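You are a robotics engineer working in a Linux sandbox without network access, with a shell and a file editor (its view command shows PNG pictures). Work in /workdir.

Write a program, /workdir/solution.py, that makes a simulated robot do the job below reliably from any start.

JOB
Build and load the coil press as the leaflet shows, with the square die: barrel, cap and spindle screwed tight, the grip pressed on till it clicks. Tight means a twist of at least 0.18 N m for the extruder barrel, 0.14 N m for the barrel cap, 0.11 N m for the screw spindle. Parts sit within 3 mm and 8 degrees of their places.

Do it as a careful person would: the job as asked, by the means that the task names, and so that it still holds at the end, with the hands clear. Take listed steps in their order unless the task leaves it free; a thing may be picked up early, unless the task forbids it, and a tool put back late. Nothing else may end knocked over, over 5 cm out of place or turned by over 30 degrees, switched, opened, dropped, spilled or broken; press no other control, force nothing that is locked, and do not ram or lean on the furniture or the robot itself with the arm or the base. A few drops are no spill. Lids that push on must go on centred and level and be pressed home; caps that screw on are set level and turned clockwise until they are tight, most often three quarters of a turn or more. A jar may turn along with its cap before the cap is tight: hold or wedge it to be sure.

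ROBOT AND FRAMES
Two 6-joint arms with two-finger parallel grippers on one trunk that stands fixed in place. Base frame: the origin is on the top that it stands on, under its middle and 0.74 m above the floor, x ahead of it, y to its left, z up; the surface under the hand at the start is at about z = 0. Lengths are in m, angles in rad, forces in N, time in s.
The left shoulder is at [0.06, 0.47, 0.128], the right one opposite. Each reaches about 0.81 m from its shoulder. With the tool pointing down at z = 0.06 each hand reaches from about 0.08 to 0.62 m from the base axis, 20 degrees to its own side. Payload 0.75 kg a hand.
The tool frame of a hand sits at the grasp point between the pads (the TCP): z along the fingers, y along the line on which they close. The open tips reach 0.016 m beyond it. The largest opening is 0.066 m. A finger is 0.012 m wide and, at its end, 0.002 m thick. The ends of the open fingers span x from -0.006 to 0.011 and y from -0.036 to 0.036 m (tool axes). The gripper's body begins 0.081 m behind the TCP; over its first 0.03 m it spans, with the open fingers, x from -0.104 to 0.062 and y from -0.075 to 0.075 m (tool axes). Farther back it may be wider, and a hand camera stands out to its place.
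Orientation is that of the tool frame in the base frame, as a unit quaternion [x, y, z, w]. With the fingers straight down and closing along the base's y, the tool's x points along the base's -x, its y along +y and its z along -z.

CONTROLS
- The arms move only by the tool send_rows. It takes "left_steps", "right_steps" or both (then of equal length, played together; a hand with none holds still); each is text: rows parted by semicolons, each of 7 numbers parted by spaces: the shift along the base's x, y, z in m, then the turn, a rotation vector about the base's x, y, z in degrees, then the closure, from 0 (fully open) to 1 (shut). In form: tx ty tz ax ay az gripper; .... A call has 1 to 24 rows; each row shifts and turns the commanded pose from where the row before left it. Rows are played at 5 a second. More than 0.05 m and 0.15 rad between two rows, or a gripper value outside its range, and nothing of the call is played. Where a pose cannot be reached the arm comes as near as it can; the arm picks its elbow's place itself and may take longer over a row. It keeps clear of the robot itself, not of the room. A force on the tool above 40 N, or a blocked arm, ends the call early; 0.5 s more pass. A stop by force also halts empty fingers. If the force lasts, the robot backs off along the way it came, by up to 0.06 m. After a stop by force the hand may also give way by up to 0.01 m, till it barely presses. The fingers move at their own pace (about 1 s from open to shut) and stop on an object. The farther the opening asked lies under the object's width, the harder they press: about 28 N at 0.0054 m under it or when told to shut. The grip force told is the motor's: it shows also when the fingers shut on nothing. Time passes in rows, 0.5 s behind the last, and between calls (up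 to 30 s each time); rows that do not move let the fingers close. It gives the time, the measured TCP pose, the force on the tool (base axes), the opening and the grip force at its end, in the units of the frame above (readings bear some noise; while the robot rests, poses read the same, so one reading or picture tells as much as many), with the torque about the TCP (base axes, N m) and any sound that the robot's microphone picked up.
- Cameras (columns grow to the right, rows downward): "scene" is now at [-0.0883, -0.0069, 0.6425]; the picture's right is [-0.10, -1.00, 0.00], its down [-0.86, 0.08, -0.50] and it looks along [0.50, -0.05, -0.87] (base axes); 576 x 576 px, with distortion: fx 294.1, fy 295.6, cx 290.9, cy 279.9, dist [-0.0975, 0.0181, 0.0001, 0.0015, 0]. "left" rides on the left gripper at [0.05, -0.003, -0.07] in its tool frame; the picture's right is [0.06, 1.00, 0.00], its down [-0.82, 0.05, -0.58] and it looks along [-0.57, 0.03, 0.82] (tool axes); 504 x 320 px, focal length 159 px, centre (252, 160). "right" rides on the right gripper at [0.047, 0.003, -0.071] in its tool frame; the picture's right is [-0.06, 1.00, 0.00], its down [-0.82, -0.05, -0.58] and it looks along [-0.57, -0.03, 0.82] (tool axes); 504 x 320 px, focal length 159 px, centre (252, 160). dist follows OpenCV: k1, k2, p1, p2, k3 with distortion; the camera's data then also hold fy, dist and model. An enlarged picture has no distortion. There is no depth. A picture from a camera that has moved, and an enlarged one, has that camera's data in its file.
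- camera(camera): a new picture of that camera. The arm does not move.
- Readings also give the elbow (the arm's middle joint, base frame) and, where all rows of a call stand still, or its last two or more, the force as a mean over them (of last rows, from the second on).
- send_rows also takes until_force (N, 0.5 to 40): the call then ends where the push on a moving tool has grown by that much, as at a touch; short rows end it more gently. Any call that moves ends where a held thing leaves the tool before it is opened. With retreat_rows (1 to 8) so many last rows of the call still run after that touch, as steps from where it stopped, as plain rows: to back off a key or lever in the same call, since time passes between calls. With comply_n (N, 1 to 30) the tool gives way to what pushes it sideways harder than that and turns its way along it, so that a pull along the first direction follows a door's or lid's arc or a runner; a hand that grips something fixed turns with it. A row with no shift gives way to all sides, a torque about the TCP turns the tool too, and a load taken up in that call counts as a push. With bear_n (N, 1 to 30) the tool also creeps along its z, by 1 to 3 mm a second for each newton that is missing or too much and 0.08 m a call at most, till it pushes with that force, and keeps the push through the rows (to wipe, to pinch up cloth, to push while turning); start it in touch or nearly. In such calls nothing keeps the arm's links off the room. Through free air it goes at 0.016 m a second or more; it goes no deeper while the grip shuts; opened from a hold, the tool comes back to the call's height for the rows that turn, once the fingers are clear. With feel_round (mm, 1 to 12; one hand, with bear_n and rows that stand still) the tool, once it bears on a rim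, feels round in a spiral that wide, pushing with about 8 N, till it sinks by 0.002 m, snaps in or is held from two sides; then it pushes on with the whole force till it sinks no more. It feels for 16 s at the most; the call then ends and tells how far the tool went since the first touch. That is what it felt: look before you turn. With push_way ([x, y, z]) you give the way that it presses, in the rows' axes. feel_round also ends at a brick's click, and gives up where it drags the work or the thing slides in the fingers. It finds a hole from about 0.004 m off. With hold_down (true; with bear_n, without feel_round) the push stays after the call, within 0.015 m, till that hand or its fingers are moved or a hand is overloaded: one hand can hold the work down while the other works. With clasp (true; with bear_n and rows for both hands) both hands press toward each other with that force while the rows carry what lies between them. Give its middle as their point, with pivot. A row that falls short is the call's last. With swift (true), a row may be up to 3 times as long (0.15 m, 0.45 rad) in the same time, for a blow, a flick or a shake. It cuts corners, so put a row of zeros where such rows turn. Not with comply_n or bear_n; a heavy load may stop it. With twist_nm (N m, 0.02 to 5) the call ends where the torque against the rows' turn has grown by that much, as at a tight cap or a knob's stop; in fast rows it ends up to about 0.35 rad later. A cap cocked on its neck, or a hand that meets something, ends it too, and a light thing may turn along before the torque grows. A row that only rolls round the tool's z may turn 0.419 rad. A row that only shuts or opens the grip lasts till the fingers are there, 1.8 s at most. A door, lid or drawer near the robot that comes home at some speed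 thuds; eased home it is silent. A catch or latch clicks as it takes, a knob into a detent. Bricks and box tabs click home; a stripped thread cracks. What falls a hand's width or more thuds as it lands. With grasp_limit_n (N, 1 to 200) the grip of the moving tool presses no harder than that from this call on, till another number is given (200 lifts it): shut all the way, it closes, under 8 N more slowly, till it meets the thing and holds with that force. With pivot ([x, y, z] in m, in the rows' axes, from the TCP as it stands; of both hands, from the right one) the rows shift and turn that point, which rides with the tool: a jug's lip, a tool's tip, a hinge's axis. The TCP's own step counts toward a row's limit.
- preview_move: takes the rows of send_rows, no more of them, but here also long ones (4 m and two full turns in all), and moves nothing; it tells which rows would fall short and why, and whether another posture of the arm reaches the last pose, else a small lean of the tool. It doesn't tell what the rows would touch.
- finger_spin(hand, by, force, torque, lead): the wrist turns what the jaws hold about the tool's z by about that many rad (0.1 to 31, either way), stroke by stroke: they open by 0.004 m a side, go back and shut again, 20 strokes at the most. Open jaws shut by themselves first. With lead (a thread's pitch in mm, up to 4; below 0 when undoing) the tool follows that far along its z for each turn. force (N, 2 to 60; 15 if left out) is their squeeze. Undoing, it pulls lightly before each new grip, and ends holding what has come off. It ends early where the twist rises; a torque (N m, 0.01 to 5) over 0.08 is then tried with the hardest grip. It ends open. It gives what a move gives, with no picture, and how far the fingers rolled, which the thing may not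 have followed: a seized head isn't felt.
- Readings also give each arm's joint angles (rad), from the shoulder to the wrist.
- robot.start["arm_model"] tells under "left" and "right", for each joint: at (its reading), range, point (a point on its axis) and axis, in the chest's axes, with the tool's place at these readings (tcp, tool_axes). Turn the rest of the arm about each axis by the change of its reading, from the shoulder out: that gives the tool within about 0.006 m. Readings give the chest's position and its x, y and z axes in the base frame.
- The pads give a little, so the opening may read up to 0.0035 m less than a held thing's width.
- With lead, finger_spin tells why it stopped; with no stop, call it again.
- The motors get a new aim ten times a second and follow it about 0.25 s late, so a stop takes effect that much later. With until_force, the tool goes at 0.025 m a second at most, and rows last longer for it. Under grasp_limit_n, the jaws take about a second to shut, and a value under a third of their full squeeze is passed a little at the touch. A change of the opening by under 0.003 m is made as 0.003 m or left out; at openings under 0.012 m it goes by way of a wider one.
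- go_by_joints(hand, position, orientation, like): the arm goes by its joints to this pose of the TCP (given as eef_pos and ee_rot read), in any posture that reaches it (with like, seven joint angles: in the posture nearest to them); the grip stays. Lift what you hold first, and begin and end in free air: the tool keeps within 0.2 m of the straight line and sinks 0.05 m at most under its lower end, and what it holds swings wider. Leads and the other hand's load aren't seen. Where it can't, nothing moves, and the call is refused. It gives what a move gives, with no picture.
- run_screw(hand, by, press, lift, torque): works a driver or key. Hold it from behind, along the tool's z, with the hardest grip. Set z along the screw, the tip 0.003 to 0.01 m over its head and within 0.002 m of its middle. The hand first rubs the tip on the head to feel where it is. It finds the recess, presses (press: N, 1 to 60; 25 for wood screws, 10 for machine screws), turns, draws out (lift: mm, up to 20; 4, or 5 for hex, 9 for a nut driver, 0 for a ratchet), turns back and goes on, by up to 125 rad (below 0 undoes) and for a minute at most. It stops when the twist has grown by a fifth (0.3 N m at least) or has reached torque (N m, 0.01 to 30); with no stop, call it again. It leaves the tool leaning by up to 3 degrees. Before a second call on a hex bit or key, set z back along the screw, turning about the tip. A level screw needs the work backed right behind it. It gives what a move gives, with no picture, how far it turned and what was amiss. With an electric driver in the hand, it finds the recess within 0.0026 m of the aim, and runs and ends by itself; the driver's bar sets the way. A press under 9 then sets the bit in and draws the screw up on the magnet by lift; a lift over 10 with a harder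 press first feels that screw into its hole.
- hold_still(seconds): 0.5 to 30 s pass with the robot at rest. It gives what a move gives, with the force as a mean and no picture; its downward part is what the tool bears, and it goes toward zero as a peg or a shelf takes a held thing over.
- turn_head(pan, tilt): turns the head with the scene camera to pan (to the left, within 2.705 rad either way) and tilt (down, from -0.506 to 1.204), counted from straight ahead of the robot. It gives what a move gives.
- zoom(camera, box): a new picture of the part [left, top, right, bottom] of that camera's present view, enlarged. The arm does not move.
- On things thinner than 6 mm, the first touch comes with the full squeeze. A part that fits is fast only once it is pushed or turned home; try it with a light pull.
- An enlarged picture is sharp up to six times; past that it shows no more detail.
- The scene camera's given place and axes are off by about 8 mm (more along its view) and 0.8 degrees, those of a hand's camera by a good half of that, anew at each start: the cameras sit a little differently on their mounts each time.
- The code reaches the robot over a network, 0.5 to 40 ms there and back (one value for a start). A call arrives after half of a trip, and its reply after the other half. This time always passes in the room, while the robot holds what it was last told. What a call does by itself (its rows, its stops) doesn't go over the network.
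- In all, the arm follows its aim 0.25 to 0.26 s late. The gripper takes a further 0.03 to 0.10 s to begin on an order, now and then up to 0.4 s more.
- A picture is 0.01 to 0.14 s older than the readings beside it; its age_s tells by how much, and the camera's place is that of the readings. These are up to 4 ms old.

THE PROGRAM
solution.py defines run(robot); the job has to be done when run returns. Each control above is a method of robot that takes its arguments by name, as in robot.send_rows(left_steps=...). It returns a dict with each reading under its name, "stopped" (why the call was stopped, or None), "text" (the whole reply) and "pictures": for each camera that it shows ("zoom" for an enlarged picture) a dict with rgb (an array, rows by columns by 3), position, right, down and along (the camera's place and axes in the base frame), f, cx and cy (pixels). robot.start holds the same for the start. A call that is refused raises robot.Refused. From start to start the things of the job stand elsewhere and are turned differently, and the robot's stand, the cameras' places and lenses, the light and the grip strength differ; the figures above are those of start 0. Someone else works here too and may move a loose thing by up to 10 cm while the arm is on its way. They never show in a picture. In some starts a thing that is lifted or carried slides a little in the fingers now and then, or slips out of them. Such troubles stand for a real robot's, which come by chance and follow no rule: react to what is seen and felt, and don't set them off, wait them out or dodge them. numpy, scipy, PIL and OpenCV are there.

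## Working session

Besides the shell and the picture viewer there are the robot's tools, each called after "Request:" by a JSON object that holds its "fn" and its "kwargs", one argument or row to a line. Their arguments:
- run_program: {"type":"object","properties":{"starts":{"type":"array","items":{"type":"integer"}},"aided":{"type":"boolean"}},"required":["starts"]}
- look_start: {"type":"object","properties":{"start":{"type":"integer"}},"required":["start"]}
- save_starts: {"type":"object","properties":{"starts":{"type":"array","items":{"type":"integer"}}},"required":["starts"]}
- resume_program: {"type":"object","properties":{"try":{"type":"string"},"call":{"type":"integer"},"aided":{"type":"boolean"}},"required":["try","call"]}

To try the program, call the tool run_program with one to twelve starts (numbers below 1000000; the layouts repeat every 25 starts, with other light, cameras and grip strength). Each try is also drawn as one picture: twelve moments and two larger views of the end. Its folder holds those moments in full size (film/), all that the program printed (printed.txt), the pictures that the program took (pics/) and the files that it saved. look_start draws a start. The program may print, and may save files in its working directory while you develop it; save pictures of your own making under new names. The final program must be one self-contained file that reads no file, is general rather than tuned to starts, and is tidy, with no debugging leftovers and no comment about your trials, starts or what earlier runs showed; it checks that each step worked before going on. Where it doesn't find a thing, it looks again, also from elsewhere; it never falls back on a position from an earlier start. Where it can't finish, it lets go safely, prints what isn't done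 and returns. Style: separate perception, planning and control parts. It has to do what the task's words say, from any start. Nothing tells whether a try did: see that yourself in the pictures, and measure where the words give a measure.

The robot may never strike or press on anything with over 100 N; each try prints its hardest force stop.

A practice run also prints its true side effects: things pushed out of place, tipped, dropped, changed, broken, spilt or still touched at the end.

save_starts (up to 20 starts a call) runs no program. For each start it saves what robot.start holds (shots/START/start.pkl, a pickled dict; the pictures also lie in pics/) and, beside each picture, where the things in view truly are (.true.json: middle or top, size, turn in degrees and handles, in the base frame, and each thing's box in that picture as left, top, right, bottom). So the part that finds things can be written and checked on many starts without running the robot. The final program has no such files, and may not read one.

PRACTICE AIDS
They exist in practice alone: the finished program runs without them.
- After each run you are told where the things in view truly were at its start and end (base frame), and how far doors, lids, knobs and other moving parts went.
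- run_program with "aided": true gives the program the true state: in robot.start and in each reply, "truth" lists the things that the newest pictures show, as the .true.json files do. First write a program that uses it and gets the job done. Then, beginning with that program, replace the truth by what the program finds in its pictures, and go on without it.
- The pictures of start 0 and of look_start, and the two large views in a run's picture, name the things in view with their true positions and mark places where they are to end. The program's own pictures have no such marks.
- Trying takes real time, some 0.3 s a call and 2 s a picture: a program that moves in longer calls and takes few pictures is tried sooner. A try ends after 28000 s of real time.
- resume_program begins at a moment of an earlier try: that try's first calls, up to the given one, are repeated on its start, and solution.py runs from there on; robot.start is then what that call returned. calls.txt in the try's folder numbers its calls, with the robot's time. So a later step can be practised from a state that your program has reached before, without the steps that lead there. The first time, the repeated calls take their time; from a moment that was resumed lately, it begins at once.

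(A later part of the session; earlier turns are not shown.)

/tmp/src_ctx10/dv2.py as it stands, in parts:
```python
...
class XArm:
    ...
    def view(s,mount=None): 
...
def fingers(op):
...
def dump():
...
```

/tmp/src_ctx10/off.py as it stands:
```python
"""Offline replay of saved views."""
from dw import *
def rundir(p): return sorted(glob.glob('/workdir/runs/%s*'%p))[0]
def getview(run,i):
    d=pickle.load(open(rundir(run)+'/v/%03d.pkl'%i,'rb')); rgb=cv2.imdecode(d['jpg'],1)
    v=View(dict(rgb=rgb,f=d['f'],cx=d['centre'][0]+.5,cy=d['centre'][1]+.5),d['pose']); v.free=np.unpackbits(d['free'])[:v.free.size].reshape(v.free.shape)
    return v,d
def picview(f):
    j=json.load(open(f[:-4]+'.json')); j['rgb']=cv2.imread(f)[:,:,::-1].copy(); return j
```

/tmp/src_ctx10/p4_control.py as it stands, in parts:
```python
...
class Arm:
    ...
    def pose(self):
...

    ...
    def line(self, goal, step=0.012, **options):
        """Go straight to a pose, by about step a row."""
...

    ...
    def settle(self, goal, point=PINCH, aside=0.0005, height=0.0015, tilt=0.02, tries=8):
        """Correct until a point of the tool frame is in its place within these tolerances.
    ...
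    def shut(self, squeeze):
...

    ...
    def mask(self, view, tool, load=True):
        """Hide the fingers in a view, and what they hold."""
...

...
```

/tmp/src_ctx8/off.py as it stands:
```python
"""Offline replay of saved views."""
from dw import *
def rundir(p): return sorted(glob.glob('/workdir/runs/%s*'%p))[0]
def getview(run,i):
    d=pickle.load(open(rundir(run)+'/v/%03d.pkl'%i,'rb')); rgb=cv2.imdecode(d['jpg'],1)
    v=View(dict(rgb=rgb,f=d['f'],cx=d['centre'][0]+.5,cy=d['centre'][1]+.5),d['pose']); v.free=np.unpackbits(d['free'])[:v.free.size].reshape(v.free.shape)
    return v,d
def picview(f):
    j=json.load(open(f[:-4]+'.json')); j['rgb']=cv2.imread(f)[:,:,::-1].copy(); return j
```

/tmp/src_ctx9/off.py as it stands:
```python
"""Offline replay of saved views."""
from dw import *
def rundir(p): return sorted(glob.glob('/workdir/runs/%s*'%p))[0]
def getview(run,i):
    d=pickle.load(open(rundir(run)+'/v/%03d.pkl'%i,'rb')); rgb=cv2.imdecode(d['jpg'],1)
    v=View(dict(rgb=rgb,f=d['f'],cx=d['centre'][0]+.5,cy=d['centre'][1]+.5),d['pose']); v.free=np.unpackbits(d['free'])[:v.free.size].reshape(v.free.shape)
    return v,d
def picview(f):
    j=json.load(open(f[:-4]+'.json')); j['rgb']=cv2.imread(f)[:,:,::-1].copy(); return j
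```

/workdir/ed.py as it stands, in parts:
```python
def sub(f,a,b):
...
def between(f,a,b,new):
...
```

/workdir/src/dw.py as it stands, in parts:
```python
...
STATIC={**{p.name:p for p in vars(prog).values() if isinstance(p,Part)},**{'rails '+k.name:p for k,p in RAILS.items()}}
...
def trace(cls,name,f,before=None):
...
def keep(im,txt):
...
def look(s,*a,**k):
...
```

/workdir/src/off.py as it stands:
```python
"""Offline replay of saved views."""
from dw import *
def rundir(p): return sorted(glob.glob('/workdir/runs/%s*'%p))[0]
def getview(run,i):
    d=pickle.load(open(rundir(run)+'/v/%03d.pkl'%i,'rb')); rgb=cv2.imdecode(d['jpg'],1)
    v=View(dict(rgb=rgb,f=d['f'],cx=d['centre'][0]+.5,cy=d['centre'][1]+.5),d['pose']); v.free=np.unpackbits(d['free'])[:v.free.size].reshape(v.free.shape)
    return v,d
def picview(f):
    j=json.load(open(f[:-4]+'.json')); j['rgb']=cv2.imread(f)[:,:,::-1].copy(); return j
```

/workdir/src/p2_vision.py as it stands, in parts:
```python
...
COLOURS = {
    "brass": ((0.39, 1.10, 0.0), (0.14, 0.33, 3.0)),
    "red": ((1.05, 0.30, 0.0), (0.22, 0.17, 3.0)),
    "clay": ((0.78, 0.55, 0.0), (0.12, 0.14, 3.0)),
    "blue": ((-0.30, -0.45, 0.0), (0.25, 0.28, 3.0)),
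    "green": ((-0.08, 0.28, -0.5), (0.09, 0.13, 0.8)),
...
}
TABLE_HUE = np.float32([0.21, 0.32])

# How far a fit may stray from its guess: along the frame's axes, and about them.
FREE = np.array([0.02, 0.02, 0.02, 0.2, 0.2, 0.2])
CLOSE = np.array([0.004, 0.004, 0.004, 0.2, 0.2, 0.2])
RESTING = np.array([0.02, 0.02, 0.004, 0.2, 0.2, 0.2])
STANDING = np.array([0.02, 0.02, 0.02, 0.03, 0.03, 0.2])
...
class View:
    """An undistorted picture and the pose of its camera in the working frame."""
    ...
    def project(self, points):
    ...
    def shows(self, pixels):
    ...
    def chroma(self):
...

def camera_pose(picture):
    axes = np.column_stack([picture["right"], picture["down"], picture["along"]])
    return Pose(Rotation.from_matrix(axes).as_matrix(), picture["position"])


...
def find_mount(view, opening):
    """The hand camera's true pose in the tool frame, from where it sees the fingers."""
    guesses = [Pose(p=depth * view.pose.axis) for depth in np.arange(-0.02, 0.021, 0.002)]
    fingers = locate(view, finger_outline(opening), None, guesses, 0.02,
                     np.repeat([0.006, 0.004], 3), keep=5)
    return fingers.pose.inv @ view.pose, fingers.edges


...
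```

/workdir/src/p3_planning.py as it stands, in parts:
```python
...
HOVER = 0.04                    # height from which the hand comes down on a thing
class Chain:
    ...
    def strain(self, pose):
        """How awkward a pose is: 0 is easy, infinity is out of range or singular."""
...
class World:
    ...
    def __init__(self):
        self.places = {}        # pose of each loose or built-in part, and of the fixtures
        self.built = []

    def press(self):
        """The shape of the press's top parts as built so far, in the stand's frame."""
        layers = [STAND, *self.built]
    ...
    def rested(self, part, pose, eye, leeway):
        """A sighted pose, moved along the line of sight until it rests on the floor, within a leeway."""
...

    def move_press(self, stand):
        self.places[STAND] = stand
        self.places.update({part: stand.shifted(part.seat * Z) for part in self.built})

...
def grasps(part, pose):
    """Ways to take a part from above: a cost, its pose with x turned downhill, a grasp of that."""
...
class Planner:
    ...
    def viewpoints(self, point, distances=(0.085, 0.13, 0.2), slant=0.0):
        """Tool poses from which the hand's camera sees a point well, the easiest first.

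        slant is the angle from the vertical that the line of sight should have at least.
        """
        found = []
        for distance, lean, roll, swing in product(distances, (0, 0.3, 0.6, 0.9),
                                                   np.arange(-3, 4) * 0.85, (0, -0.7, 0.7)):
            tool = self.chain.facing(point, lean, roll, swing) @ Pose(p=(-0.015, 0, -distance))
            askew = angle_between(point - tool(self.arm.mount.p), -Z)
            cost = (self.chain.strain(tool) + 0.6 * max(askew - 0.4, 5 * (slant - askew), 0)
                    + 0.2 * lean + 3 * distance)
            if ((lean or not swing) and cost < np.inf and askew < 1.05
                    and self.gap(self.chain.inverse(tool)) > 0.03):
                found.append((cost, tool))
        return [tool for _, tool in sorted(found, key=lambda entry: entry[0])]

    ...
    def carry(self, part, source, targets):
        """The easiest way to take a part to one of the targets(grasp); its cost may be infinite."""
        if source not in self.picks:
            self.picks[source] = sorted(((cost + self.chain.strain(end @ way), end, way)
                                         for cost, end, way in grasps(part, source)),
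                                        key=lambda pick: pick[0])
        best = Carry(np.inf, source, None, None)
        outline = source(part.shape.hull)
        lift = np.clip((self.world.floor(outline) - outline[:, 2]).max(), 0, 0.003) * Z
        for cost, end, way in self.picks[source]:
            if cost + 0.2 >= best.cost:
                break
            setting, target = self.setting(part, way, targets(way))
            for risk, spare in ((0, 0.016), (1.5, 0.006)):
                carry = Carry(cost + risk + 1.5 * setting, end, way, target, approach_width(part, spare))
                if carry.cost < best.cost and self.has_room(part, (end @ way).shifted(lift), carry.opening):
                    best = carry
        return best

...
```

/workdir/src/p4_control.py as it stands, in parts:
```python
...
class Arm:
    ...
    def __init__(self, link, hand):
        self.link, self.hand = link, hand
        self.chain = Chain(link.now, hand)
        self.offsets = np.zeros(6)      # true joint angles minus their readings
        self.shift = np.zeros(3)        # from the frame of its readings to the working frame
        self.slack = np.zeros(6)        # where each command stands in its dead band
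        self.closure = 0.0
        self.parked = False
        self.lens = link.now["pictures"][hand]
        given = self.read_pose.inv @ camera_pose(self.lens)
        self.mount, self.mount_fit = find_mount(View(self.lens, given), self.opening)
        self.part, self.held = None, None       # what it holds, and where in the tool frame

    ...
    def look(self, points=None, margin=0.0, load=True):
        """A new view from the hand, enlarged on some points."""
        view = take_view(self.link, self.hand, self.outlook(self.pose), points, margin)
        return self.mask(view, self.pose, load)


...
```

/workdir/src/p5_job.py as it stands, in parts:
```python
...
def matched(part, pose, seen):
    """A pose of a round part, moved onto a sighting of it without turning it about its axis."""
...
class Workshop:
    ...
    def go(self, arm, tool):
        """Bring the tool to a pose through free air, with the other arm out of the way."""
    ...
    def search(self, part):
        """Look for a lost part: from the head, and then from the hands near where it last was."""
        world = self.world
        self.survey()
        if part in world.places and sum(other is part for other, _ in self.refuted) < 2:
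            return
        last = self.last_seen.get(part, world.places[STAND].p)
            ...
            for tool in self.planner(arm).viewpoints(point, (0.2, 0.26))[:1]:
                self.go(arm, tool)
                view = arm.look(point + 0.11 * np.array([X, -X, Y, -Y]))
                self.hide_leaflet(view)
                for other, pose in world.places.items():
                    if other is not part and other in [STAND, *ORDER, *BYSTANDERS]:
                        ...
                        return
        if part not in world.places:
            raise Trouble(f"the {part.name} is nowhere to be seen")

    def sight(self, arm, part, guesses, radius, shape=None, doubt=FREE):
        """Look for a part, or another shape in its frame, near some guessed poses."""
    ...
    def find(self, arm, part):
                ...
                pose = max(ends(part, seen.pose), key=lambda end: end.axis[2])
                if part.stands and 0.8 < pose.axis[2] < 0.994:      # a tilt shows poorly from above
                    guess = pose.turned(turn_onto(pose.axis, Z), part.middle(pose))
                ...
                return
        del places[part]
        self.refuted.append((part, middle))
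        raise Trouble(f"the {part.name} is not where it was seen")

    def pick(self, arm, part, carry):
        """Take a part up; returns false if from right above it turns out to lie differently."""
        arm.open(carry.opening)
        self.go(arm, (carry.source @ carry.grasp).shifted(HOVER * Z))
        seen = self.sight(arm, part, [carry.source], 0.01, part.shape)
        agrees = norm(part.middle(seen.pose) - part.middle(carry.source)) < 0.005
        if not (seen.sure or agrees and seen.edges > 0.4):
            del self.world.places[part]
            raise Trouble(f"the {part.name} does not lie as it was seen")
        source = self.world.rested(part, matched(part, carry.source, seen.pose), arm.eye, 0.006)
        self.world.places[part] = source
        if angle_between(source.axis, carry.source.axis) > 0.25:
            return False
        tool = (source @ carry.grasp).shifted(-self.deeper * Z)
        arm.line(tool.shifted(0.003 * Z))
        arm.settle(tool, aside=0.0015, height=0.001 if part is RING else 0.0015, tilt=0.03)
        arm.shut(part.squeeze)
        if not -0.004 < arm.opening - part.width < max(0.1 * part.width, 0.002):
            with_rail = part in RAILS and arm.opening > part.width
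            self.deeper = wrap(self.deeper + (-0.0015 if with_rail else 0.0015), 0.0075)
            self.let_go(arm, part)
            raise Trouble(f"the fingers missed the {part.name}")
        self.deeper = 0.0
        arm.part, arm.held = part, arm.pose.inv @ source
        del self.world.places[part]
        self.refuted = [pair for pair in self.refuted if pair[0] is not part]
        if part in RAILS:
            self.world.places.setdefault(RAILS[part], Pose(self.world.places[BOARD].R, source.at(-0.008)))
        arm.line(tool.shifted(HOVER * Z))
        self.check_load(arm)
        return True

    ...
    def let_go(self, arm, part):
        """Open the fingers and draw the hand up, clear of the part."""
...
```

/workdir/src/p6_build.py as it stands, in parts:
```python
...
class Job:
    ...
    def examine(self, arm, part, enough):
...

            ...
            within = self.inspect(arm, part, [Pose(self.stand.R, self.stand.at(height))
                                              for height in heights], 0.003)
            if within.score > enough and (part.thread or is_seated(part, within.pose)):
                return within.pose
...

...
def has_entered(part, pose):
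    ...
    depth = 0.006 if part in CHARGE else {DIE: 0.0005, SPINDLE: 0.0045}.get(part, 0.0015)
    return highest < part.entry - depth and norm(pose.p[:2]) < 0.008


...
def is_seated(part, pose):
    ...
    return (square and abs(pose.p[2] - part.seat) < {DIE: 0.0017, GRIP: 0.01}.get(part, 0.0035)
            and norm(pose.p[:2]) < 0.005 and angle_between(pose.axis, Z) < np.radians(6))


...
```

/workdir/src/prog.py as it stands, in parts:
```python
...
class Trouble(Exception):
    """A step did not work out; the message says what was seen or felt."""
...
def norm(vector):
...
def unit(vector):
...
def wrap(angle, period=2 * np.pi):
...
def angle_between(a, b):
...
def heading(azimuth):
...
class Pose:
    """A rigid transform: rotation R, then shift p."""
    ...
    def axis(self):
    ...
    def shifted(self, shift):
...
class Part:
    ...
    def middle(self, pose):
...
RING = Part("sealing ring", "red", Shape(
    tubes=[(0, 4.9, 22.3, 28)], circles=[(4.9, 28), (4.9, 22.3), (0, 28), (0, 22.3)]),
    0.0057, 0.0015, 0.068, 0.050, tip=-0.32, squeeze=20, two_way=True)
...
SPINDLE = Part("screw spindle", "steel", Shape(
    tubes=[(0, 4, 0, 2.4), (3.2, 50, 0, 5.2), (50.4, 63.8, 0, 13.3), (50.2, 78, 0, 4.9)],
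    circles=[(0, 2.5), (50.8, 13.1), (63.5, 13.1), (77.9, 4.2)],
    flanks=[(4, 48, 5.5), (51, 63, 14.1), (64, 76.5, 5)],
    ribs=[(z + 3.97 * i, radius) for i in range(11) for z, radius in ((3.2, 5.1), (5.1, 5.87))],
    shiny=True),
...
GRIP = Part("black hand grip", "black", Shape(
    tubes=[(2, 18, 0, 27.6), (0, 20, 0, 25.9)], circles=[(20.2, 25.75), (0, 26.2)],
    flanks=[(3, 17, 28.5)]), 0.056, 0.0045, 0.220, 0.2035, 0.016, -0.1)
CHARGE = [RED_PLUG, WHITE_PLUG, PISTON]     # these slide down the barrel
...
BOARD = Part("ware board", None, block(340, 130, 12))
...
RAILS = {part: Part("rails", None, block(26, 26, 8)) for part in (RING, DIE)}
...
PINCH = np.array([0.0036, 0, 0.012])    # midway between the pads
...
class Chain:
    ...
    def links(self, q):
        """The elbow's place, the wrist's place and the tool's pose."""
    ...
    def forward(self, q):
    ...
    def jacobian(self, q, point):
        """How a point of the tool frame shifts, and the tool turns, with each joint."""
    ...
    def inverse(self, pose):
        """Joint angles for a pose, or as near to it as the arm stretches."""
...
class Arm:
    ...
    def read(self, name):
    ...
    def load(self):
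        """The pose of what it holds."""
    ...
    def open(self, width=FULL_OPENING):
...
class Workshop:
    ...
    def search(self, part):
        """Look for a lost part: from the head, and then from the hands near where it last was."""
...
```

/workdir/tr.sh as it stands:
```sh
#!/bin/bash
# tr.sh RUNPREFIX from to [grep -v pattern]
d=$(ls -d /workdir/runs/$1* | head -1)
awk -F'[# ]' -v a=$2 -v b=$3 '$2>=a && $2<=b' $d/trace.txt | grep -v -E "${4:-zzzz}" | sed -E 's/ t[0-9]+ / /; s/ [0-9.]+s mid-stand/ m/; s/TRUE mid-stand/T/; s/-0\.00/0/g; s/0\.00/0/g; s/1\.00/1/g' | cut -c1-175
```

```bash
cd /workdir && ./tr.sh 055_start235 528 560 | grep -v "place \|delivery" | cut -c1-190; echo; ./tr.sh 055_start229 692 730 | grep -v "place \|delivery" | cut -c1-190; grep -B6 -A3 STOP runs/055_start238/trace.txt | cut -c1-150
```

```text
#529  c88 l crew spindle [338.4 274.1 47.6](0.03 -0.99 0.14) e0.71 c1 s0.65 d [-0.1 -0.6 -1.2] m [-141.5 350.2 41.2] T [-146.0 346.0 41.0] y155 t80
#529 held [58.6 -0.9 30.2](-0.95 0.01 -0.30) op 0.0269
#529 picked held [58.6 -0.9 30.2](-0.95 0.01 -0.30) op 0.0269
#532  c89 l stand [474.1 -119.1 10.0](0.01 0 1) e0.84 c1 s0.37 d [-6.6 -4.3 -1.9] 0.5s
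#534  c90 l crew spindle [478.1 -117.6 189.7](-0.01 0 1) e0.72 c1 s0.63 d [-0.2 0.4 -0.0] m [2.2 1.2 218.7] T [0.0 0.0 219.0] y165 t1
#534 held [58.6 -0.6 30.2](-0.95 0.01 -0.31) op 0.0269
#534 LEAD l screw spindle lean 72 stretch 0.92 [0.0 0.0]
#535     foot [-3.0 -1.0 169.0] aim [0.0 -0.0 170.0] tilt 0 F [ 1 -1  4]
#536     foot [-1.5 -0.1 165.2] aim [-0.2 0.0 169.9] tilt 0.01 F [-4  9  0]
#537     foot [-0.2 -1.1 170.3] aim [-0.0 -0.1 169.5] tilt 0.01 F [-9 19 -4]
#538     foot [1.0 -0.3 172.8] aim [0.0 -0.1 169.7] tilt 0.01 F [-6 11 -1]
#539     foot [0.9 0.2 172.5] aim [0.0 -0.1 170.1] tilt 0.01 F [-10  20  -4]
#540     foot [-0.7 0.1 170.7] aim [0.0 -0.0 170.1] tilt 0 F [-4  6  0]
#541     foot [1.3 2.1 153.1] aim [-0.0 0.0 160.0] tilt 0.01 F [-4  1  8]
#542     foot [0.9 2.3 153.1] aim [0.0 0.0 159.0] tilt 0.01 F [  5 -10  -4]
#543     foot [1.5 1.5 152.7] aim [-0.0 -0.0 150.0] tilt 0.01 F [ 3 -7 10]
#544     foot [7.4 5.7 150.6] aim [0.0 0.0 150.0] tilt 0.01 F [-15  20   4]
#544 led in 0.5 [7.4 5.7 150.6] tilt 0.01 F [-15.  20.   4.] op 26.9
#545  c91 l crew spindle [481.6 -111.3 160.4](0.01 -0.02 1) e0.73 c1 s0.65 d [-0.7 0.9 -0.3] m [6.4 6.5 189.3] T [-1.0 -2.0 193.0] y136 t1
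#545   on press [-2.5 -9.3 150.3](-0.02 0.02 1) yaw 140
#545 >> The screw spindle stayed on the rim.
#548  c92 l crew spindle [474.9 -112.6 166.0](-0.01 0.03 1) e0.72 c1 s0.63 d [0.8 -0.4 -0.9] m [-0.9 7.3 195.0] T [-3.0 4.0 195.0] y166 t2
#548 held [58.5 -0.3 33.4](-0.93 0.01 -0.36) op 0.0269
#549 STOP stopped in row 7 (left hand): the force on the tool passed its limit at 40 N (the readings are from after the 
#549 >> Trouble: stopped in row 7 (left hand): the force on the tool passed its limit at 40 N (the readings are from after the stop); the commanded pose is now the measured on
#550  c93 l crew spindle [451.6 -123.8 184.3](-0.31 0.09 0.95) e0.76 c1 s0.68 d [5.6 -3.0 0.4] m [-35.8 -1.5 211.2] T [-24.0 -1.0 211.0] y172 t19
#550 held [50.2 2.1 49.1](-0.78 -0.04 -0.62) op 0.0271
#550   ferry left 5.8 s cost 4.4
#550 LAY l screw spindle [403.9 68.0 25.3](0.50 0.87 0)
#553  c94 l crew spindle [407.4 70.1 68.9](0.49 0.87 0.02) e0.74 c1 s0.68 d [0.0 0.1 0.2] m [-48.8 222.8 59.7] T [-43.0 217.0 62.0] y-32 t89
#553 held [50.1 2.1 49.1](-0.78 -0.03 -0.62) op 0.0271
#557 >> Trouble: the screw spindle sat awry in the fingers.
#560  c95 l crew spindle [401.7 66.1 16.2](0.50 0.85 0.16) e0.67 c0.99 s0.62 d [-0.6 -2.8 0.5] m [-54.1 218.0 12.4] T [-49.0 212.0 12.0] y-53 t81
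#560   ferry left 11.5 s cost inf
#560 PICK l screw spindle cost 3.1 lean 71 tool [-0.09 -0.15 -0.99] -> [475.4 -118.7 170.0](0 0 1)

#694  c96 l stand [529.9 -57.8 4.4](0.01 -0.02 1) e0.79 c1 s0.35 d [-3.7 4.0 -7.8] 0.5s
#696  c97 l crew spindle [532.2 -61.4 185.1](-0.02 0.02 1) e0.74 c1 s0.66 d [0.2 -0.3 -0.7] m [0.0 0.2 219.7] T [-2.0 1.0 218.0] y175 t3
#696 held [59.0 0.7 33.8](-0.95 0 -0.31) op 0.0272
#696 LEAD l screw spindle lean 72 stretch 0.92 [0.0 0.0]
#697     foot [-0.8 -0.6 169.7] aim [0.0 0.0 170.0] tilt 0 F [-12  17  -2]
#698     foot [1.1 0.9 169.3] aim [-0.0 0.0 170.1] tilt 0 F [-7 11 -1]
#699     foot [-0.2 0.6 168.5] aim [0.1 -0.0 169.6] tilt 0.01 F [-12  20  -2]
#700     foot [1.2 -0.4 155.2] aim [0.0 -0.0 160.0] tilt 0 F [ 11 -16   8]
#701     foot [-0.6 -0.2 156.0] aim [-0.0 -0.0 159.0] tilt 0.01 F [ 12 -20  -2]
#702     foot [2.0 -0.8 154.9] aim [0.0 0.0 150.0] tilt 0.02 F [  8 -14   8]
#703     foot [8.3 4.9 154.9] aim [0.0 0.0 150.0] tilt 0.02 F [-14  11   3]
#703 led in 0.5 [8.3 4.9 154.9] tilt 0.02 F [-14.  11.   3.] op 27.2
#704  c98 l crew spindle [537.6 -55.0 159.6](0.02 -0.03 1) e0.68 c1 s0.63 d [-0.5 -0.4 0.2] m [6.9 4.7 194.1] T [0.0 0.0 192.0] y143 t0
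#704   on press [5.5 -6.4 155.2](-0.03 -0.02 1) yaw -150
#704 >> The screw spindle stayed on the rim.
#705 TEXT ["left hand out of reach, approached as far as the arm can: row 2 (row 2: the arm can't take that pose from this posture; short by 06 m and 0.035 rad)"]
#706 STOP stopped in row 4 (left hand): the held thing left the tool; the commanded pose is now the measured one
#707 >> Trouble: the screw spindle slipped out of the fingers.
#713  c99 r stand [532.7 -62.8 12.8](0 0 1) e0.67 c1 s0.53 d [1.4 -2.0 8.4] 0.8s
#714  c100 r crew spindle [532.8 -62.5 167.4](-0.01 -0.02 1) e0.41 c1 s0.45 d [-0.9 -1.0 12.5] m [-0.9 -1.0 193.5] T [0.0 0.0 192.0] y140 t0
#714   on press [-0.2 0.4 154.5](-0.02 0.01 1) yaw 0
#715  c101 r crew spindle [551.6 -39.2 192.3](-0.66 -0.75 -0.05) e0.32 c1 s0.33 d [-7.4 -6.0 -8.4] m [-7.4 -6.0 177.6] T [0.0 0.0 192.0] y140 t0
#715   on press [22.7 -19.0 179.4](-0.73 0.68 -0.05) yaw -136
#719  c102 r crew spindle [530.3 -67.7 166.3](0.05 0.08 1) e0.50 c1 s0.45 d [-1.0 -2.3 11.3] m [-1.0 -2.3 192.3] T [0.0 0.0 192.0] y122 t0
#719   on press [-5.4 3.0 153.4](0.08 -0.05 1) yaw 0
#720  c103 r crew spindle [549.7 -16.7 186.4](-0.20 -0.98 0.06) e0.34 c1 s0.35 d [8.6 7.5 -10.0] m [8.6 7.5 176.0] T [0.0 0.0 192.0] y122 t0
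#720   on press [45.1 -17.7 173.5](-0.97 0.23 0.06) yaw -102
#724  c104 r crew spindle [532.8 -62.9 164.9](-0.01 -0.02 1) e0.78 c1 s0.74 d [-0.7 -1.2 -1.4] m [-0.7 -1.2 191.0] T [0.0 0.0 192.0] y122 t0
#724   on press [-0.6 0.4 152.0](-0.02 0.01 1) yaw -91
#730 stroke 69 deg v0 Mz 0.23 op 27.2 F27 
#226 t580 stroke 86 deg v0 Mz 0.10 op 40.8 F16 
#231 t590 stroke 86 deg v0 Mz 0.13 op 40.8 F16 
#237 t602 stroke 86 deg v0 Mz 0.13 op 40.8 F15 
#238 t602  c41 r ruder barrel [154.4 -55.9 68.3](-0.00 -0.00 1.00) e0.83 c1.00 s0.77 d [-0.2 -0.3 -0.3] 2.2s mid-stand [-0.2 -0.3 104.5] TRUE mid-stan
#238 t602   on press [-0.3 -0.0 57.0](-0.00 0.00 1.00) yaw -69
#245 t617 stroke 86 deg v0 Mz 0.11 op 41.0 F15 
#248 t623 STOP stopped in row 14 (right hand): the torque grew by the amount asked; the commanded pose is now the measured on
#250 t627 stroke 86 deg v0 Mz -0.11 op 40.5 F17 TWIST
#253 t631 STOP stopped in row 3 (right hand): the torque grew by the amount asked; the commanded pose is now the measured one
#255 t632 stroke 86 deg v0 Mz -0.28 op 41.8 F17 TWIST
#256 t632  c42 r ruder barrel [154.4 -55.8 67.1](-0.00 -0.00 1.00) e0.84 c1.00 s0.78 d [0.0 -0.1 1.0] 2.1s mid-stand [0.0 -0.1 103.4] TRUE mid-stand [
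#256 t632   on press [0.0 -0.0 55.9](-0.00 -0.00 1.00) yaw -69
--
#341 t775   delivery l cost 4.0 2.0s
#341 t775   delivery r cost 0.1 0.4s
#345 t786  c65 r barrel cap [30.0 -270.8 0.7](-0.02 -0.02 1.00) e0.84 c0.99 s0.85 d [-5.9 1.9 -1.6] 0.3s mid-stand [-124.4 -215.7 -0.4] TRUE mid-stand
#345 t786   delivery r cost 0.1 0.4s
#345 t786 PICK r barrel cap cost 0.1 lean 0 tool [-0. -0. -1.] -> [154.2 -55.4 162.2](0.00 0.00 1.00)
#348 t790  c66 r barrel cap [29.7 -271.7 1.1](-0.00 0.02 1.00) e0.82 c1.00 s0.83 d [-0.2 -0.5 0.4] 0.3s mid-stand [-124.6 -216.1 -0.0] TRUE mid-stand 
#350 t792 STOP stopped in row 2 (right hand): the force on the tool passed its limit at 47 N (the readings are from after the
#351 t794 shut 200 op 52.4 F 28
#353 t795  c67 r barrel cap [29.7 -269.7 37.1](0.00 0.01 1.00) e0.78 c1.00 s0.65 d [0.6 -0.4 -0.2] 0.3s mid-stand [-124.4 -214.2 35.9] TRUE mid-stand 
#353 t795 held [4.9 -0.2 27.7](-0.02 0.00 -1.00) op 0.0524
--
#403 t896 stroke 86 deg v0 Mz 0.09 op 51.3 F16 
#409 t909 stroke 86 deg v0 Mz 0.11 op 51.0 F17 
#415 t921 stroke 86 deg v0 Mz 0.11 op 51.6 F16 
#416 t921  c73 r barrel cap [154.6 -56.1 151.8](-0.01 0.00 1.00) e0.89 c1.00 s0.86 d [0.1 -0.2 -0.2] 0.7s mid-stand [0.1 -0.2 150.9] TRUE mid-stand [0
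#416 t921   on press [-0.2 -0.3 139.9](0.00 0.01 1.00) yaw -69
#421 t932 stroke 86 deg v0 Mz 0.11 op 51.6 F15 
#425 t938 STOP stopped in row 7 (right hand): the torque grew by the amount asked; the commanded pose is now the measured one
#427 t941 stroke 86 deg v0 Mz -0.20 op 51.6 F14 TWIST
#428 t941  c74 r barrel cap [154.6 -56.2 150.7](-0.00 0.00 1.00) e0.88 c1.00 s0.88 d [0.0 -0.1 0.4] 0.7s mid-stand [0.0 -0.1 149.9] TRUE mid-stand [0.
#428 t941   on press [-0.1 -0.1 138.9](0.00 0.00 1.00) yaw -69
#432 t947 STOP stopped in row 3 (right hand): the torque grew by the amount asked; the commanded pose is now the measured one
#434 t949 stroke 86 deg v0 Mz -0.15 op 51.8 F16 TWIST
#438 t953 STOP stopped in row 3 (right hand): the torque grew by the amount asked; the commanded pose is now the measured one
#440 t955 stroke 86 deg v0 Mz -0.40 op 51.6 F14 TWIST
#441 t955  c75 r barrel cap [154.5 -56.4 150.7](-0.00 0.00 1.00) e0.88 c1.00 s0.86 d [-0.1 -0.3 0.8] 0.7s mid-stand [-0.1 -0.3 149.8] TRUE mid-stand [
#441 t955   on press [-0.3 -0.1 138.8](0.00 0.00 1.00) yaw -69
--
#530 t1153 stroke 86 deg v0 Mz 0.12 op 27.0 F28 
#535 t1163 stroke 86 deg v0 Mz 0.11 op 27.0 F28 
#540 t1174 stroke 86 deg v0 Mz 0.10 op 27.0 F28 
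#541 t1174  c85 r crew spindle [154.8 -55.9 155.8](0.02 -0.03 1.00) e0.53 c1.00 s0.52 d [-0.0 0.2 0.0] 5.1s mid-stand [-0.0 0.2 181.5] TRUE mid-stand 
#541 t1174   on press [1.1 1.1 142.5](-0.02 -0.03 1.00) yaw -69
#546 t1190 stroke 86 deg v0 Mz 0.28 op 27.0 F28 
#549 t1193 STOP stopped in row 3 (right hand): the torque grew by the amount asked; the commanded pose is now the measured one
#551 t1194 stroke 86 deg v0 Mz -0.25 op 27.0 F28 TWIST
#552 t1194  c86 r crew spindle [154.6 -55.6 155.0](0.02 -0.03 1.00) e0.51 c1.00 s0.54 d [-0.2 0.5 -0.4] 5.1s mid-stand [-0.2 0.5 180.6] TRUE mid-stand
#552 t1194   on press [1.3 1.5 141.6](-0.03 -0.03 1.00) yaw -69
#556 t1204 STOP stopped in row 3 (right hand): the torque grew by the amount asked; the commanded pose is now the measured one
#558 t1205 stroke 86 deg v0 Mz -0.21 op 27.0 F28 TWIST
#562 t1209 STOP stopped in row 3 (right hand): the torque grew by the amount asked; the commanded pose is now the measured one
#564 t1211 stroke 86 deg v0 Mz -0.21 op 27.0 F28 TWIST
#565 t1211  c87 r crew spindle [154.4 -55.8 155.2](0.02 -0.03 1.00) e0.50 c1.00 s0.54 d [-0.4 0.3 -0.2] 5.3s mid-stand [-0.4 0.3 180.8] TRUE mid-stand
#565 t1211   on press [1.1 1.6 141.9](-0.02 -0.03 1.00) yaw -69
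```

```bash
cd /workdir && cat > exp/r4.py <<'EOF'
import sys; sys.path.insert(0,'/workdir/src')
from off import *
import re
out=[]
for d in sorted(glob.glob('/workdir/runs/05[45]*')):
    T=open(d+'/trace.txt').read().split('\n'); run=d.split('/')[-1]
    w=pickle.load(open(d+'/ck_setup.pkl','rb')); log=pickle.load(open(d+'/log.pkl','rb'))[1]
    for arm in w.arms:
        rows=[]
        for l in T:
            m=re.search(r'^#(\d+) \S+  c(\d+) (.) .*TRUE mid-stand \[(.*?)\] \S+ t(\d+)',l)
            if m and m[3]==arm.hand[0]:
                D=pickle.load(open(d+'/v/%03d.pkl'%int(m[2]),'rb')); r=D['result']; part=D['part']
                if r.edges<.72 or part in (RING,SPINDLE,BARREL) or (part is GRIP and D['radius']>.02): continue
                k=int(m[1])-1
                while 'left_eef_pos' not in log[k][2]: k-=1
                now=log[k][2]; rp=Pose(Rotation.from_quat(now[arm.hand+'_ee_rot']).as_matrix(),now[arm.hand+'_eef_pos'])
                q=arm.chain.inverse(rp.shifted(arm.shift))
                rel=arm.mount@D['pose'].inv@r.pose
                rows.append((q,part.middle(rel),rel.axis,np.array(m[4].split(),float)/1000,int(m[5]),int(m[1]),part.name))
        out.append((run,arm.hand,arm.chain,arm.offsets,rows))
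pickle.dump(out,open('exp/r4.pkl','wb'))
print([len(o[-1]) for o in out])
EOF
OMP_NUM_THREADS=1 python exp/r4.py; grep -m3 "l stand" runs/055_start235/trace.txt | cut -c1-220; python - <<'EOF'
import pickle,sys
sys.path.insert(0,'/workdir/src')
import json,glob
f=sorted(glob.glob('/workdir/runs/055_start235/*'));print([x.split('/')[-1] for x in f])
EOF
ls runs/055_start235/pics | head -5
```

```text
[16, 34, 14, 39, 24, 28, 13, 34, 125, 37, 6, 28, 10, 34, 11, 35, 17, 44, 12, 36, 12, 33, 14, 37, 11, 34, 11, 40, 13, 38, 15, 36, 21, 27, 5, 31, 26, 29, 6, 30, 15, 39, 39, 5, 21, 36, 0, 17]
#21 t67  c0 l stand [475.4 -108.9 12.6](0.04 0.02 1.00) e0.67 c0.71 s0.55 d [-5.4 5.0 0.6] 0.6s
#24 t78  c1 l stand [482.1 -110.2 14.2](-0.02 0.01 1.00) e0.73 c0.72 s0.54 d [1.6 -0.6 2.1] 0.7s
#28 t94  c2 l stand [478.5 -108.9 12.5](0.00 0.01 1.00) e0.74 c0.68 s0.57 d [-0.5 -1.3 0.7] 1.0s
['c', 'calls.txt', 'ck_0.pkl', 'ck_1.pkl', 'ck_2.pkl', 'ck_3.pkl', 'ck_4.pkl', 'ck_5.pkl', 'ck_6.pkl', 'ck_7.pkl', 'ck_8.pkl', 'ck_setup.pkl', 'film', 'film.png', 'log.pkl', 'pics', 'printed.txt', 'solution.py', 'survey18.jpg', 'survey728.jpg', 'survey745.jpg', 'trace.txt', 'v']
000_left.json
000_left.png
000_right.json
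000_right.png
000_scene.json
```

```bash
cd /workdir && python - <<'EOF'
s=open('exp/r4.py').read()
s=s.replace("""            if m and m[3]==arm.hand[0]:""","""            m=m or re.search(r'^#(\\d+) \\S+  c(\\d+) (.) stand ()()',l)
            if m and m[3]==arm.hand[0]:""").replace("""np.array(m[4].split(),float)/1000,int(m[5])""","""np.array(m[4].split(),float)/1000 if m[4] else None,int(m[5] or 0)""").replace("r.edges<.72","r.edges<(.66 if part is STAND else .72)").replace("part.middle(rel),rel.axis","rel.at(top) if part is STAND else part.middle(rel),rel.axis").replace("                rows.append","                top=D['shape'].circles[:,0].max() if part is STAND else 0\n                rows.append").replace("if m[4] else None","if m[4] else top*Z")
open('exp/r4.py','w').write(s)
EOF
OMP_NUM_THREADS=1 python exp/r4.py >/dev/null; cat > exp/r5.py <<'EOF'
import sys; sys.path.insert(0,'/workdir/src')
from off import *
data=[o for o in pickle.load(open('exp/r4.pkl','rb')) if 14<=len(o[-1])<100]
def feats(ch,q):
    e,w,t=ch.links(q); J=ch.jacobian(q,np.array([0,0,-.1])); th=-J[2]/.1
    h=heading(ch.sense*q[0]); 
    return th,(e-ch.shoulder)@h/.3,(w-e)@h/.3
NG=12
def basis(ch,q):
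    th,up,fo=feats(ch,q); B=np.zeros((NG,6))
    B[0,3]=th[3]; B[1,4]=th[4]; B[2,3]=np.tanh(th[3]*8); B[3,4]=np.tanh(th[4]*8)
    B[4,2]=th[2]/3; B[5,1]=th[1]/6; B[6,2]=fo; B[7,1]=up
    t6=-ch.jacobian(q,np.array([.1,0,0]))[2,5]/.1; B[8,5]=t6; B[9,5]=np.tanh(8*t6)
    B[10,3]=q[3]; B[11,4]=q[4]
    return B
sys_=[]
for run,hand,ch,off,rows in data:
    A=[];G=[];b=[];tag=[]
    for q,p,ax,tr,tilt,n,name in rows:
        q1=q+off; T=ch.forward(q1); J=ch.jacobian(q1,p); P=T(p); B=basis(ch,q1)
        A.append(np.hstack([J[:3],-np.eye(3),T.R,-np.cross(T.R@(p-[.05,0,-.07]),T.R.T).T])); G.append(J[:3]@B.T); b.append(tr-P); tag.append((n,name,q1))
    b=np.array(b); b-=np.median(b,0)
    sys_.append((np.array(A)*1000,np.array(G)*1000,b*1000,tag,run,hand))
prior=np.r_[1/np.radians([2.5,1.5,1.5,5,4,4]),[1/.1]*3,[1/.001]*3,[1/.008]*3]
def solve(use):
    g=np.zeros(NG); W=[np.ones(len(s[0])) for s in sys_]
    for it in range(6):
        H=np.eye(NG)*1; r=np.zeros(NG); keep=[]
        for (A,G,b,*_),w in zip(sys_,W):
            a=(A*w[:,None,None]).reshape(-1,15); gg=(G*use*w[:,None,None]).reshape(-1,NG); bb=(b*w[:,None]).ravel()
            K=np.linalg.solve(a.T@a+np.diag(prior**2),a.T); keep.append((K,gg,bb))
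            H+=gg.T@(gg-a@(K@gg)); r+=gg.T@(bb-a@(K@bb))
        g=np.linalg.solve(H,r); res=[];xs=[]
        for i,((A,G,b,*_),(K,gg,bb)) in enumerate(zip(sys_,keep)):
            x=K@(bb-gg@g); e=np.linalg.norm(b-A@x-(G*use)@g,axis=1); W[i]=1/np.sqrt(1+(e/1.5)**2); res.append(e); xs.append(x)
    e=np.concatenate(res); print(use.astype(int),'res %.2f %.2f %.2f'%tuple(np.percentile(e,[50,90,97])),np.round(np.degrees(g),2)); return res,xs
e=np.concatenate([np.linalg.norm(s[2],axis=1) for s in sys_]); print('as calibrated',np.percentile(e,[50,90,97]))
res,xs=solve(np.zeros(NG))
print('offset changes sd',np.degrees(np.std(xs,0)[:6]).round(2),'mean',np.degrees(np.mean(xs,0)[:6]).round(2),'mount',(1000*np.std(xs,0)[9:]).round(1),(1000*np.mean(xs,0)[9:]).round(1))
for idx in ([0,1],[2,3],[4,5],[8,9],[10,11],list(range(NG))):
    u=np.zeros(NG); u[idx]=1; solve(u)
for s,r,x in zip(sys_,res,xs):
    if s[4][-3:] in('235','229') and s[5]=='left': print(s[4],np.degrees(x[:6]).round(1),(1000*x[9:]).round(1),[(t[0],round(np.linalg.norm(b),0),round(e,0)) for t,b,e in zip(s[3],s[2],r)])
EOF
OMP_NUM_THREADS=1 python exp/r5.py 2>&1 | sed 's/np.float64//g'
```

```text
as calibrated [1.4  3.97 6.11]
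[0 0 0 0 0 0 0 0 0 0 0 0] res 0.74 2.10 4.60 [0. 0. 0. 0. 0. 0. 0. 0. 0. 0. 0. 0.]
offset changes sd [0.72 0.42 0.5  0.69 0.38 0.85] mean [ 0.34  0.06  0.04 -0.21  0.17  0.09] mount [0.3 0.3 0.4 3.5 3.3 0.9] [-0.4  0.  -0.3  0.4  0.8 -0.1]
[1 1 0 0 0 0 0 0 0 0 0 0] res 0.74 2.06 4.54 [0.18 0.15 0.   0.   0.   0.   0.   0.   0.   0.   0.   0.  ]
[0 0 1 1 0 0 0 0 0 0 0 0] res 0.75 2.08 4.53 [0.   0.   0.05 0.03 0.   0.   0.   0.   0.   0.   0.   0.  ]
[0 0 0 0 1 1 0 0 0 0 0 0] res 0.74 2.12 4.54 [ 0.    0.    0.    0.    0.16 -0.08  0.    0.    0.    0.    0.    0.  ]
[0 0 0 0 0 0 0 0 1 1 0 0] res 0.74 2.08 4.57 [ 0.    0.    0.    0.    0.    0.    0.    0.    0.62 -0.24  0.    0.  ]
[0 0 0 0 0 0 0 0 0 0 1 1] res 0.74 2.07 4.56 [ 0.    0.    0.    0.    0.    0.    0.    0.    0.    0.   -0.1  -0.05]
[1 1 1 1 1 1 1 1 1 1 1 1] res 0.73 2.04 4.57 [-0.35  0.21  0.03 -0.02 -0.07 -0.12  0.31  0.05  0.69 -0.33 -0.36 -0.01]
055_start229 [ 1.2 -0.1 -0.8 -2.   0.8  0.5] [-0.4  0.8 -0.1 11.2 -3.1 -2.5] [(21, (4.0), (1.0)), (24, (4.0), (1.0)), (28, (5.0), (1.0)), (31, (4.0), (1.0)), (34, (5.0), (1.0)), (37, (3.0), (0.0)), (40, (4.0), (1.0)), (403, (4.0), (1.0)), (407, (1.0), (1.0)), (417, (1.0), (1.0)), (419, (4.0), (1.0)), (468, (4.0), (0.0)), (471, (3.0), (1.0)), (482, (3.0), (0.0)), (484, (3.0), (2.0)), (529, (5.0), (0.0)), (532, (2.0), (1.0)), (537, (2.0), (0.0)), (539, (1.0), (2.0)), (694, (8.0), (2.0)), (834, (6.0), (4.0)), (839, (5.0), (2.0)), (842, (5.0), (6.0))]
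055_start235 [-0.1 -0.5 -0.3  1.4  1.2 -2.9] [-0.3 -0.1  0.3  1.3 -7.   0.9] [(21, (1.0), (1.0)), (24, (3.0), (0.0)), (28, (3.0), (0.0)), (31, (2.0), (1.0)), (33, (2.0), (0.0)), (36, (2.0), (1.0)), (38, (2.0), (1.0)), (243, (1.0), (0.0)), (246, (1.0), (1.0)), (251, (1.0), (1.0)), (253, (7.0), (0.0)), (298, (3.0), (0.0)), (301, (2.0), (0.0)), (307, (2.0), (1.0)), (309, (2.0), (0.0)), (351, (4.0), (1.0)), (355, (2.0), (1.0)), (366, (2.0), (1.0)), (368, (1.0), (0.0)), (409, (4.0), (1.0)), (413, (5.0), (1.0)), (418, (4.0), (1.0)), (421, (4.0), (0.0)), (423, (4.0), (1.0)), (430, (3.0), (1.0)), (532, (10.0), (1.0)), (572, (21.0), (13.0)), (691, (19.0), (13.0)), (702, (15.0), (18.0)), (767, (18.0), (13.0)), (780, (18.0), (13.0)), (795, (17.0), (13.0)), (809, (19.0), (19.0)), (814, (17.0), (16.0)), (819, (16.0), (17.0)), (825, (16.0), (17.0))]
```

```bash
cd /workdir && cat > exp/r6.py <<'EOF'
import glob,re,sys
for name,ent,h in (('extruder barrel',68,47.5),('barrel cap',150,11),('screw spindle',160,39)):
    o=[]
    for d in sorted(glob.glob('/workdir/runs/05[345]*')):
        T=open(d+'/trace.txt').read().split('\n')
        for i,l in enumerate(T):
            m=re.search(r'LEAD (.) '+name,l)
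            if m:
                j=next(k for k in range(i,len(T)) if 'led in' in T[k]); f=[re.search(r'foot \[(.*?)\]',x)[1].split() for x in T[i:j] if 'foot' in x]
                t=re.search(r'TRUE mid-stand \[(.*?)\]',T[j+1]); rim='rim' in T[j+3]
                lat=lambda v:(float(v[0])**2+float(v[1])**2)**.5
                o.append('%s%.0f>%.0f(%s)%s%s'%(m[1] if m[1]=='l' else '',float(f[-2][2])-ent,float(f[-1][2])-ent,'%.0f'%(float(t[1].split()[2])-h-ent) if t else '?','lat%.0f'%lat(f[-1]) if lat(f[-1])>4 else '','RIM' if rim else ''))
    print(name,*o)
EOF
python exp/r6.py
```

```text
extruder barrel -6>-7(-6) -6>-6(-6) -5>-6(-6) -5>-6(-6) -5>-5(-6)lat5 l-6>-6(-4) -6>-6(-6) 1>1(-6) -6>-7(-6) -6>-6(-6) -6>-6(-6) -11>-12(-6) -4>-5(-6) l-6>-6(-6) -6>-6(-6) -6>-6(-6) -6>-6(-6) -5>-6(-6) -5>-5(-6) -5>-6(-6) -6>-6(-6) -5>-6(-6) -5>-6(-6) -6>-6(-6) -6>-6(-6) l-5>-4(-6) -5>-6(-6) l-5>-5(-6) -6>-6(-6) l-5>-5(-4) -6>-8(-6) -6>-6(-6)
barrel cap -4>-5(-5) -4>-4(-5) -6>-6(-5) -5>-5(-5) -4>-4(-5) l-4>-4(-3) -4>-5(-5) -4>-4(-5) -5>-5(-5) -5>-5(-5) -6>-6(-5) -4>-4(-5) l-4>-7(-4)lat5 -5>-6(-5) -4>-4(-5) -5>-5(-5) -5>-5(-5) -4>-4(-5) -4>-4(-5) -5>-6(-5) -6>-6(-5) -4>-4(-5) -4>-4(-5) -4>-4(-5) l-6>-7(-5) -5>-5(-5) l-1>-7(-4)lat5 -4>-4(-5) -5>-6(-5) l-4>-5(-3) -4>-4(-5)
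screw spindle 0>-6(-6) -8>-8(-7) -5>-6(-7) l-8>-7(-5) l-7>-7(-6) -8>-8(-7) l-3>-3(0) -8>-10(-7) l-6>-8(-6)lat6 l-7>-10(-7) -6>-6(-7)lat4 l-8>-10(-6)lat6 -6>-7(-7) -7>-8(-7) -8>-8(-7) -8>-8(-7) -8>-8(-7) -7>-8(-7) -7>-8(-7) -8>-9(-7) -2>-8(-7) -7>-7(-7) l-5>-5(-7)lat10RIM -7>-8(-7) -7>-8(-7) l-7>-9(-6)lat9RIM l-7>-6(-6)lat6 -8>-8(-7) -8>-8(-7) l-7>-7(-5) -7>-5(-7)
```

```bash
cd /workdir && cat > exp/r7.py <<'EOF'
import sys; sys.path.insert(0,'/workdir/src')
from off import *
rows=pickle.load(open('exp/r1.pkl','rb')); H=np.array([.18,.31])
by={}
for run,(cast,parts,ref) in rows.items():
    for h,name,c in parts:
        c2=c.copy(); c2[:,:2]-=cast[h]-H; by.setdefault(name,[]).append((c,c2))
def like(c,col):
    m,s=np.float32(COLOURS[col]); return 1/(1+((((c-m)/s)**2).sum(1)/3)**2)
for name,L in by.items():
    col=STATIC[name].colour
    a=[like(c,col).mean() for c,_ in L]; b=[like(c,col).mean() for _,c in L]; med=np.array([np.median(c,0) for _,c in L])
    print('%-22s n%3d before %s after %s hue %s +-%s model %s'%(name,len(L),np.percentile(a,[0,5,50]).round(2),np.percentile(b,[0,5,50]).round(2),med.mean(0).round(2),med.std(0).round(2),COLOURS[col]))
EOF
python exp/r7.py
cat > /tmp/e.py <<'EOF'
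from ed import *
sub('p2_vision.py',"""TABLE_HUE = np.float32([0.21, 0.32])
""","""TABLE_HUE = np.float32([0.21, 0.32])
BOARD_HUE = np.float32([0.18, 0.31])
""")
sub('p2_vision.py',"""RESTING = np.array(""","""SNUG = np.array([0.002, 0.002, 0.004, 0.02, 0.02, 0.2])
RESTING = np.array(""")
sub('p2_vision.py',"""def camera_pose(picture):
""","""def colour_cast(view, board):
    \"\"\"By how much the hue of the board's wood is off in a view.\"\"\"
    grid = product(np.arange(-0.3, 0.301, 0.01), np.arange(-0.1, 0.101, 0.01), [BOARD.height])
    pixels = view.project(board(list(grid)))
    x, y = np.round(pixels[view.shows(pixels)]).astype(int).T
    return np.median(view.chroma[y, x, :2], axis=0) - BOARD_HUE if len(x) > 50 else 0


def camera_pose(picture):
""")
sub('p4_control.py',"""        self.mount, self.mount_fit = find_mount(View(self.lens, given), self.opening)
""","""        self.mount = find_mount(View(self.lens, given), self.opening)
        self.cast = np.zeros(2)         # of its camera's colours
""")
sub('p2_vision.py',"""    return fingers.pose.inv @ view.pose, fingers.edges
""","""    return fingers.pose.inv @ view.pose
""")
sub('p4_control.py',"""        return self.mask(view, self.pose, load)
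""","""        view.chroma[..., :2] -= self.cast
        return self.mask(view, self.pose, load)
""")
sub('p5_job.py',"""            self.go(arm, tool)
            doubt = (0.07""","""            self.go(arm, tool)
            if len(taken) == 1:
                arm.cast += colour_cast(arm.look(), self.world.places[BOARD])
            doubt = (0.07""")
# mishaps
sub('p3_planning.py',"""        self.built = []

""","""        self.built = []
        self.mishaps = []       # tool poses at which looking for or grasping a part has failed

""")
sub('p3_planning.py',"""    def move_press(self, stand):
""","""    def misgiving(self, tool):
        \"\"\"How often something has gone wrong at a tool pose like this one.\"\"\"
        return sum(norm(tool.p - other.p) < 0.06 and (tool.R * other.R).sum() > 2.75
                   for other in self.mishaps)

    def move_press(self, stand):
""")
sub('p3_planning.py',"""                    + 0.2 * lean + 3 * distance)
""","""                    + 0.2 * lean + 3 * distance + 0.5 * self.world.misgiving(tool))
""")
sub('p3_planning.py',"""            self.picks[source] = sorted(((cost + self.chain.strain(end @ way), end, way)
                                         for cost, end, way in grasps(part, source)),
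                                        key=lambda pick: pick[0])
""","""            picks = [(cost + self.chain.strain(end @ way) + 0.7 * self.world.misgiving(end @ way),
                      end, way) for cost, end, way in grasps(part, source)]
            self.picks[source] = sorted(picks, key=lambda pick: pick[0])
""")
sub('p5_job.py',"""        if part not in world.places:
            raise Trouble(f"the {part.name} is nowhere to be seen")
""","""        if part not in world.places:
            self.refuted = []
            raise Trouble(f"the {part.name} is nowhere to be seen")
""")
sub('p5_job.py',"""if part.stands and 0.8 < pose.axis[2] < 0.994:""","""if part.stands and 0.5 < pose.axis[2] < 0.994:""")
sub('p5_job.py',"""                return
        del places[part]
""","""                return
            self.world.mishaps.append(tool)
        del places[part]
""")
between('p5_job.py',"""    def pick(self, arm, part, carry):""","""        arm.part, arm.held = part, arm.pose.inv @ source
""",'''    def pick(self, arm, part, carry):
        """Take a part up; returns false if from right above it turns out to lie differently."""
        world, tool = self.world, carry.source @ carry.grasp
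        arm.open(carry.opening)
        self.go(arm, tool.shifted(HOVER * Z))
        world.mishaps.append(tool)      # until the part is in the fingers
        seen = self.sight(arm, part, [carry.source], 0.01, part.shape)
        agrees = norm(part.middle(seen.pose) - part.middle(carry.source)) < 0.005
        if not (seen.sure or agrees and seen.edges > 0.4):
            del world.places[part]
            raise Trouble(f"the {part.name} does not lie as it was seen")
        source = matched(part, carry.source, seen.pose)
        if unit(arm.eye - part.middle(source))[2] > 0.7:    # from above, its height shows poorly
            source = world.rested(part, source, arm.eye, 0.006)
        world.places[part] = source
        if angle_between(source.axis, carry.source.axis) > 0.25:
            return False
        tool = (source @ carry.grasp).shifted(-self.deeper * Z)
        arm.line(tool.shifted(0.003 * Z))
        arm.settle(tool, aside=0.0015, height=0.001 if part is RING else 0.0015, tilt=0.03)
        if norm(arm.pose(PINCH) - tool(PINCH)) > 0.008:
            self.let_go(arm, part)
            raise Trouble(f"the fingers did not get down to the {part.name}")
        arm.shut(part.squeeze)
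        if not -0.004 < arm.opening - part.width < max(0.1 * part.width, 0.002):
            with_rail = part in RAILS and arm.opening > part.width
            self.deeper = wrap(self.deeper + (-0.0015 if with_rail else 0.0015), 0.0075)
            self.let_go(arm, part)
            raise Trouble(f"the fingers missed the {part.name}")
        self.deeper, world.mishaps = 0.0, []
''')
sub('p6_build.py',"""            and norm(pose.p[:2]) < 0.005 and angle_between""","""            and norm(pose.p[:2]) < (0.01 if part is GRIP else 0.005) and angle_between""")
sub('p6_build.py',"""    return highest < part.entry - depth and norm(pose.p[:2]) < 0.008
""","""    return highest < part.entry - depth and norm(pose.p[:2]) < (0.018 if part is SPINDLE else 0.008)
""")
sub('p6_build.py',"""                                              for height in heights], 0.003)
""","""                                              for height in heights], 0.003,
                                  SNUG if part in CHARGE else CLOSE)
""")
EOF
cat ed.py; PYTHONPATH=. python /tmp/e.py; grep -n "def pick" -A42 src/p5_job.py | tail -14; sed -i 's/w.deeper=getattr(w,.deeper.,0.); BARREL.shape.shiny=True/w.laid_down=getattr(w,"laid_down",[]); w.world.mishaps=getattr(w.world,"mishaps",[]); [setattr(a,"cast",getattr(a,"cast",np.zeros(2))) for a in w.arms]/' src/dw.py; grep -n "def fix" -A1 src/dw.py
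```

```text
def sub(f,a,b):
    f='/workdir/src/'+f; s=open(f).read(); assert s.count(a)==1,(f,s.count(a),a); open(f,'w').write(s.replace(a,b))
def between(f,a,b,new):
    p='/workdir/src/'+f; s=open(p).read(); assert s.count(a)==1,(f,a,s.count(a)); i=s.index(a); j=s.index(b,i); open(p,'w').write(s[:i]+new+s[j:])
294-        self.deeper, world.mishaps = 0.0, []
295-        arm.part, arm.held = part, arm.pose.inv @ source
296-        del self.world.places[part]
297-        self.refuted = [pair for pair in self.refuted if pair[0] is not part]
298-        if part in RAILS:
299-            self.world.places.setdefault(RAILS[part], Pose(self.world.places[BOARD].R, source.at(-0.008)))
300-        arm.line(tool.shifted(HOVER * Z))
301-        self.check_load(arm)
302-        return True
303-
304-    def check_load(self, arm):
305-        """Measure how the part sits in the fingers now: it may have slid or slipped out."""
306-        part, pose = arm.part, arm.load
307-        self.last_seen[part] = pose.p
40:def fix(w):
41-    h=w.cloths.shape; h.bounds[1][2]=.065; h.give=getattr(h,'give',.004); w.laid_down=getattr(w,"laid_down",[]); w.world.mishaps=getattr(w.world,"mishaps",[]); [setattr(a,"cast",getattr(a,"cast",np.zeros(2))) for a in w.arms]
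```

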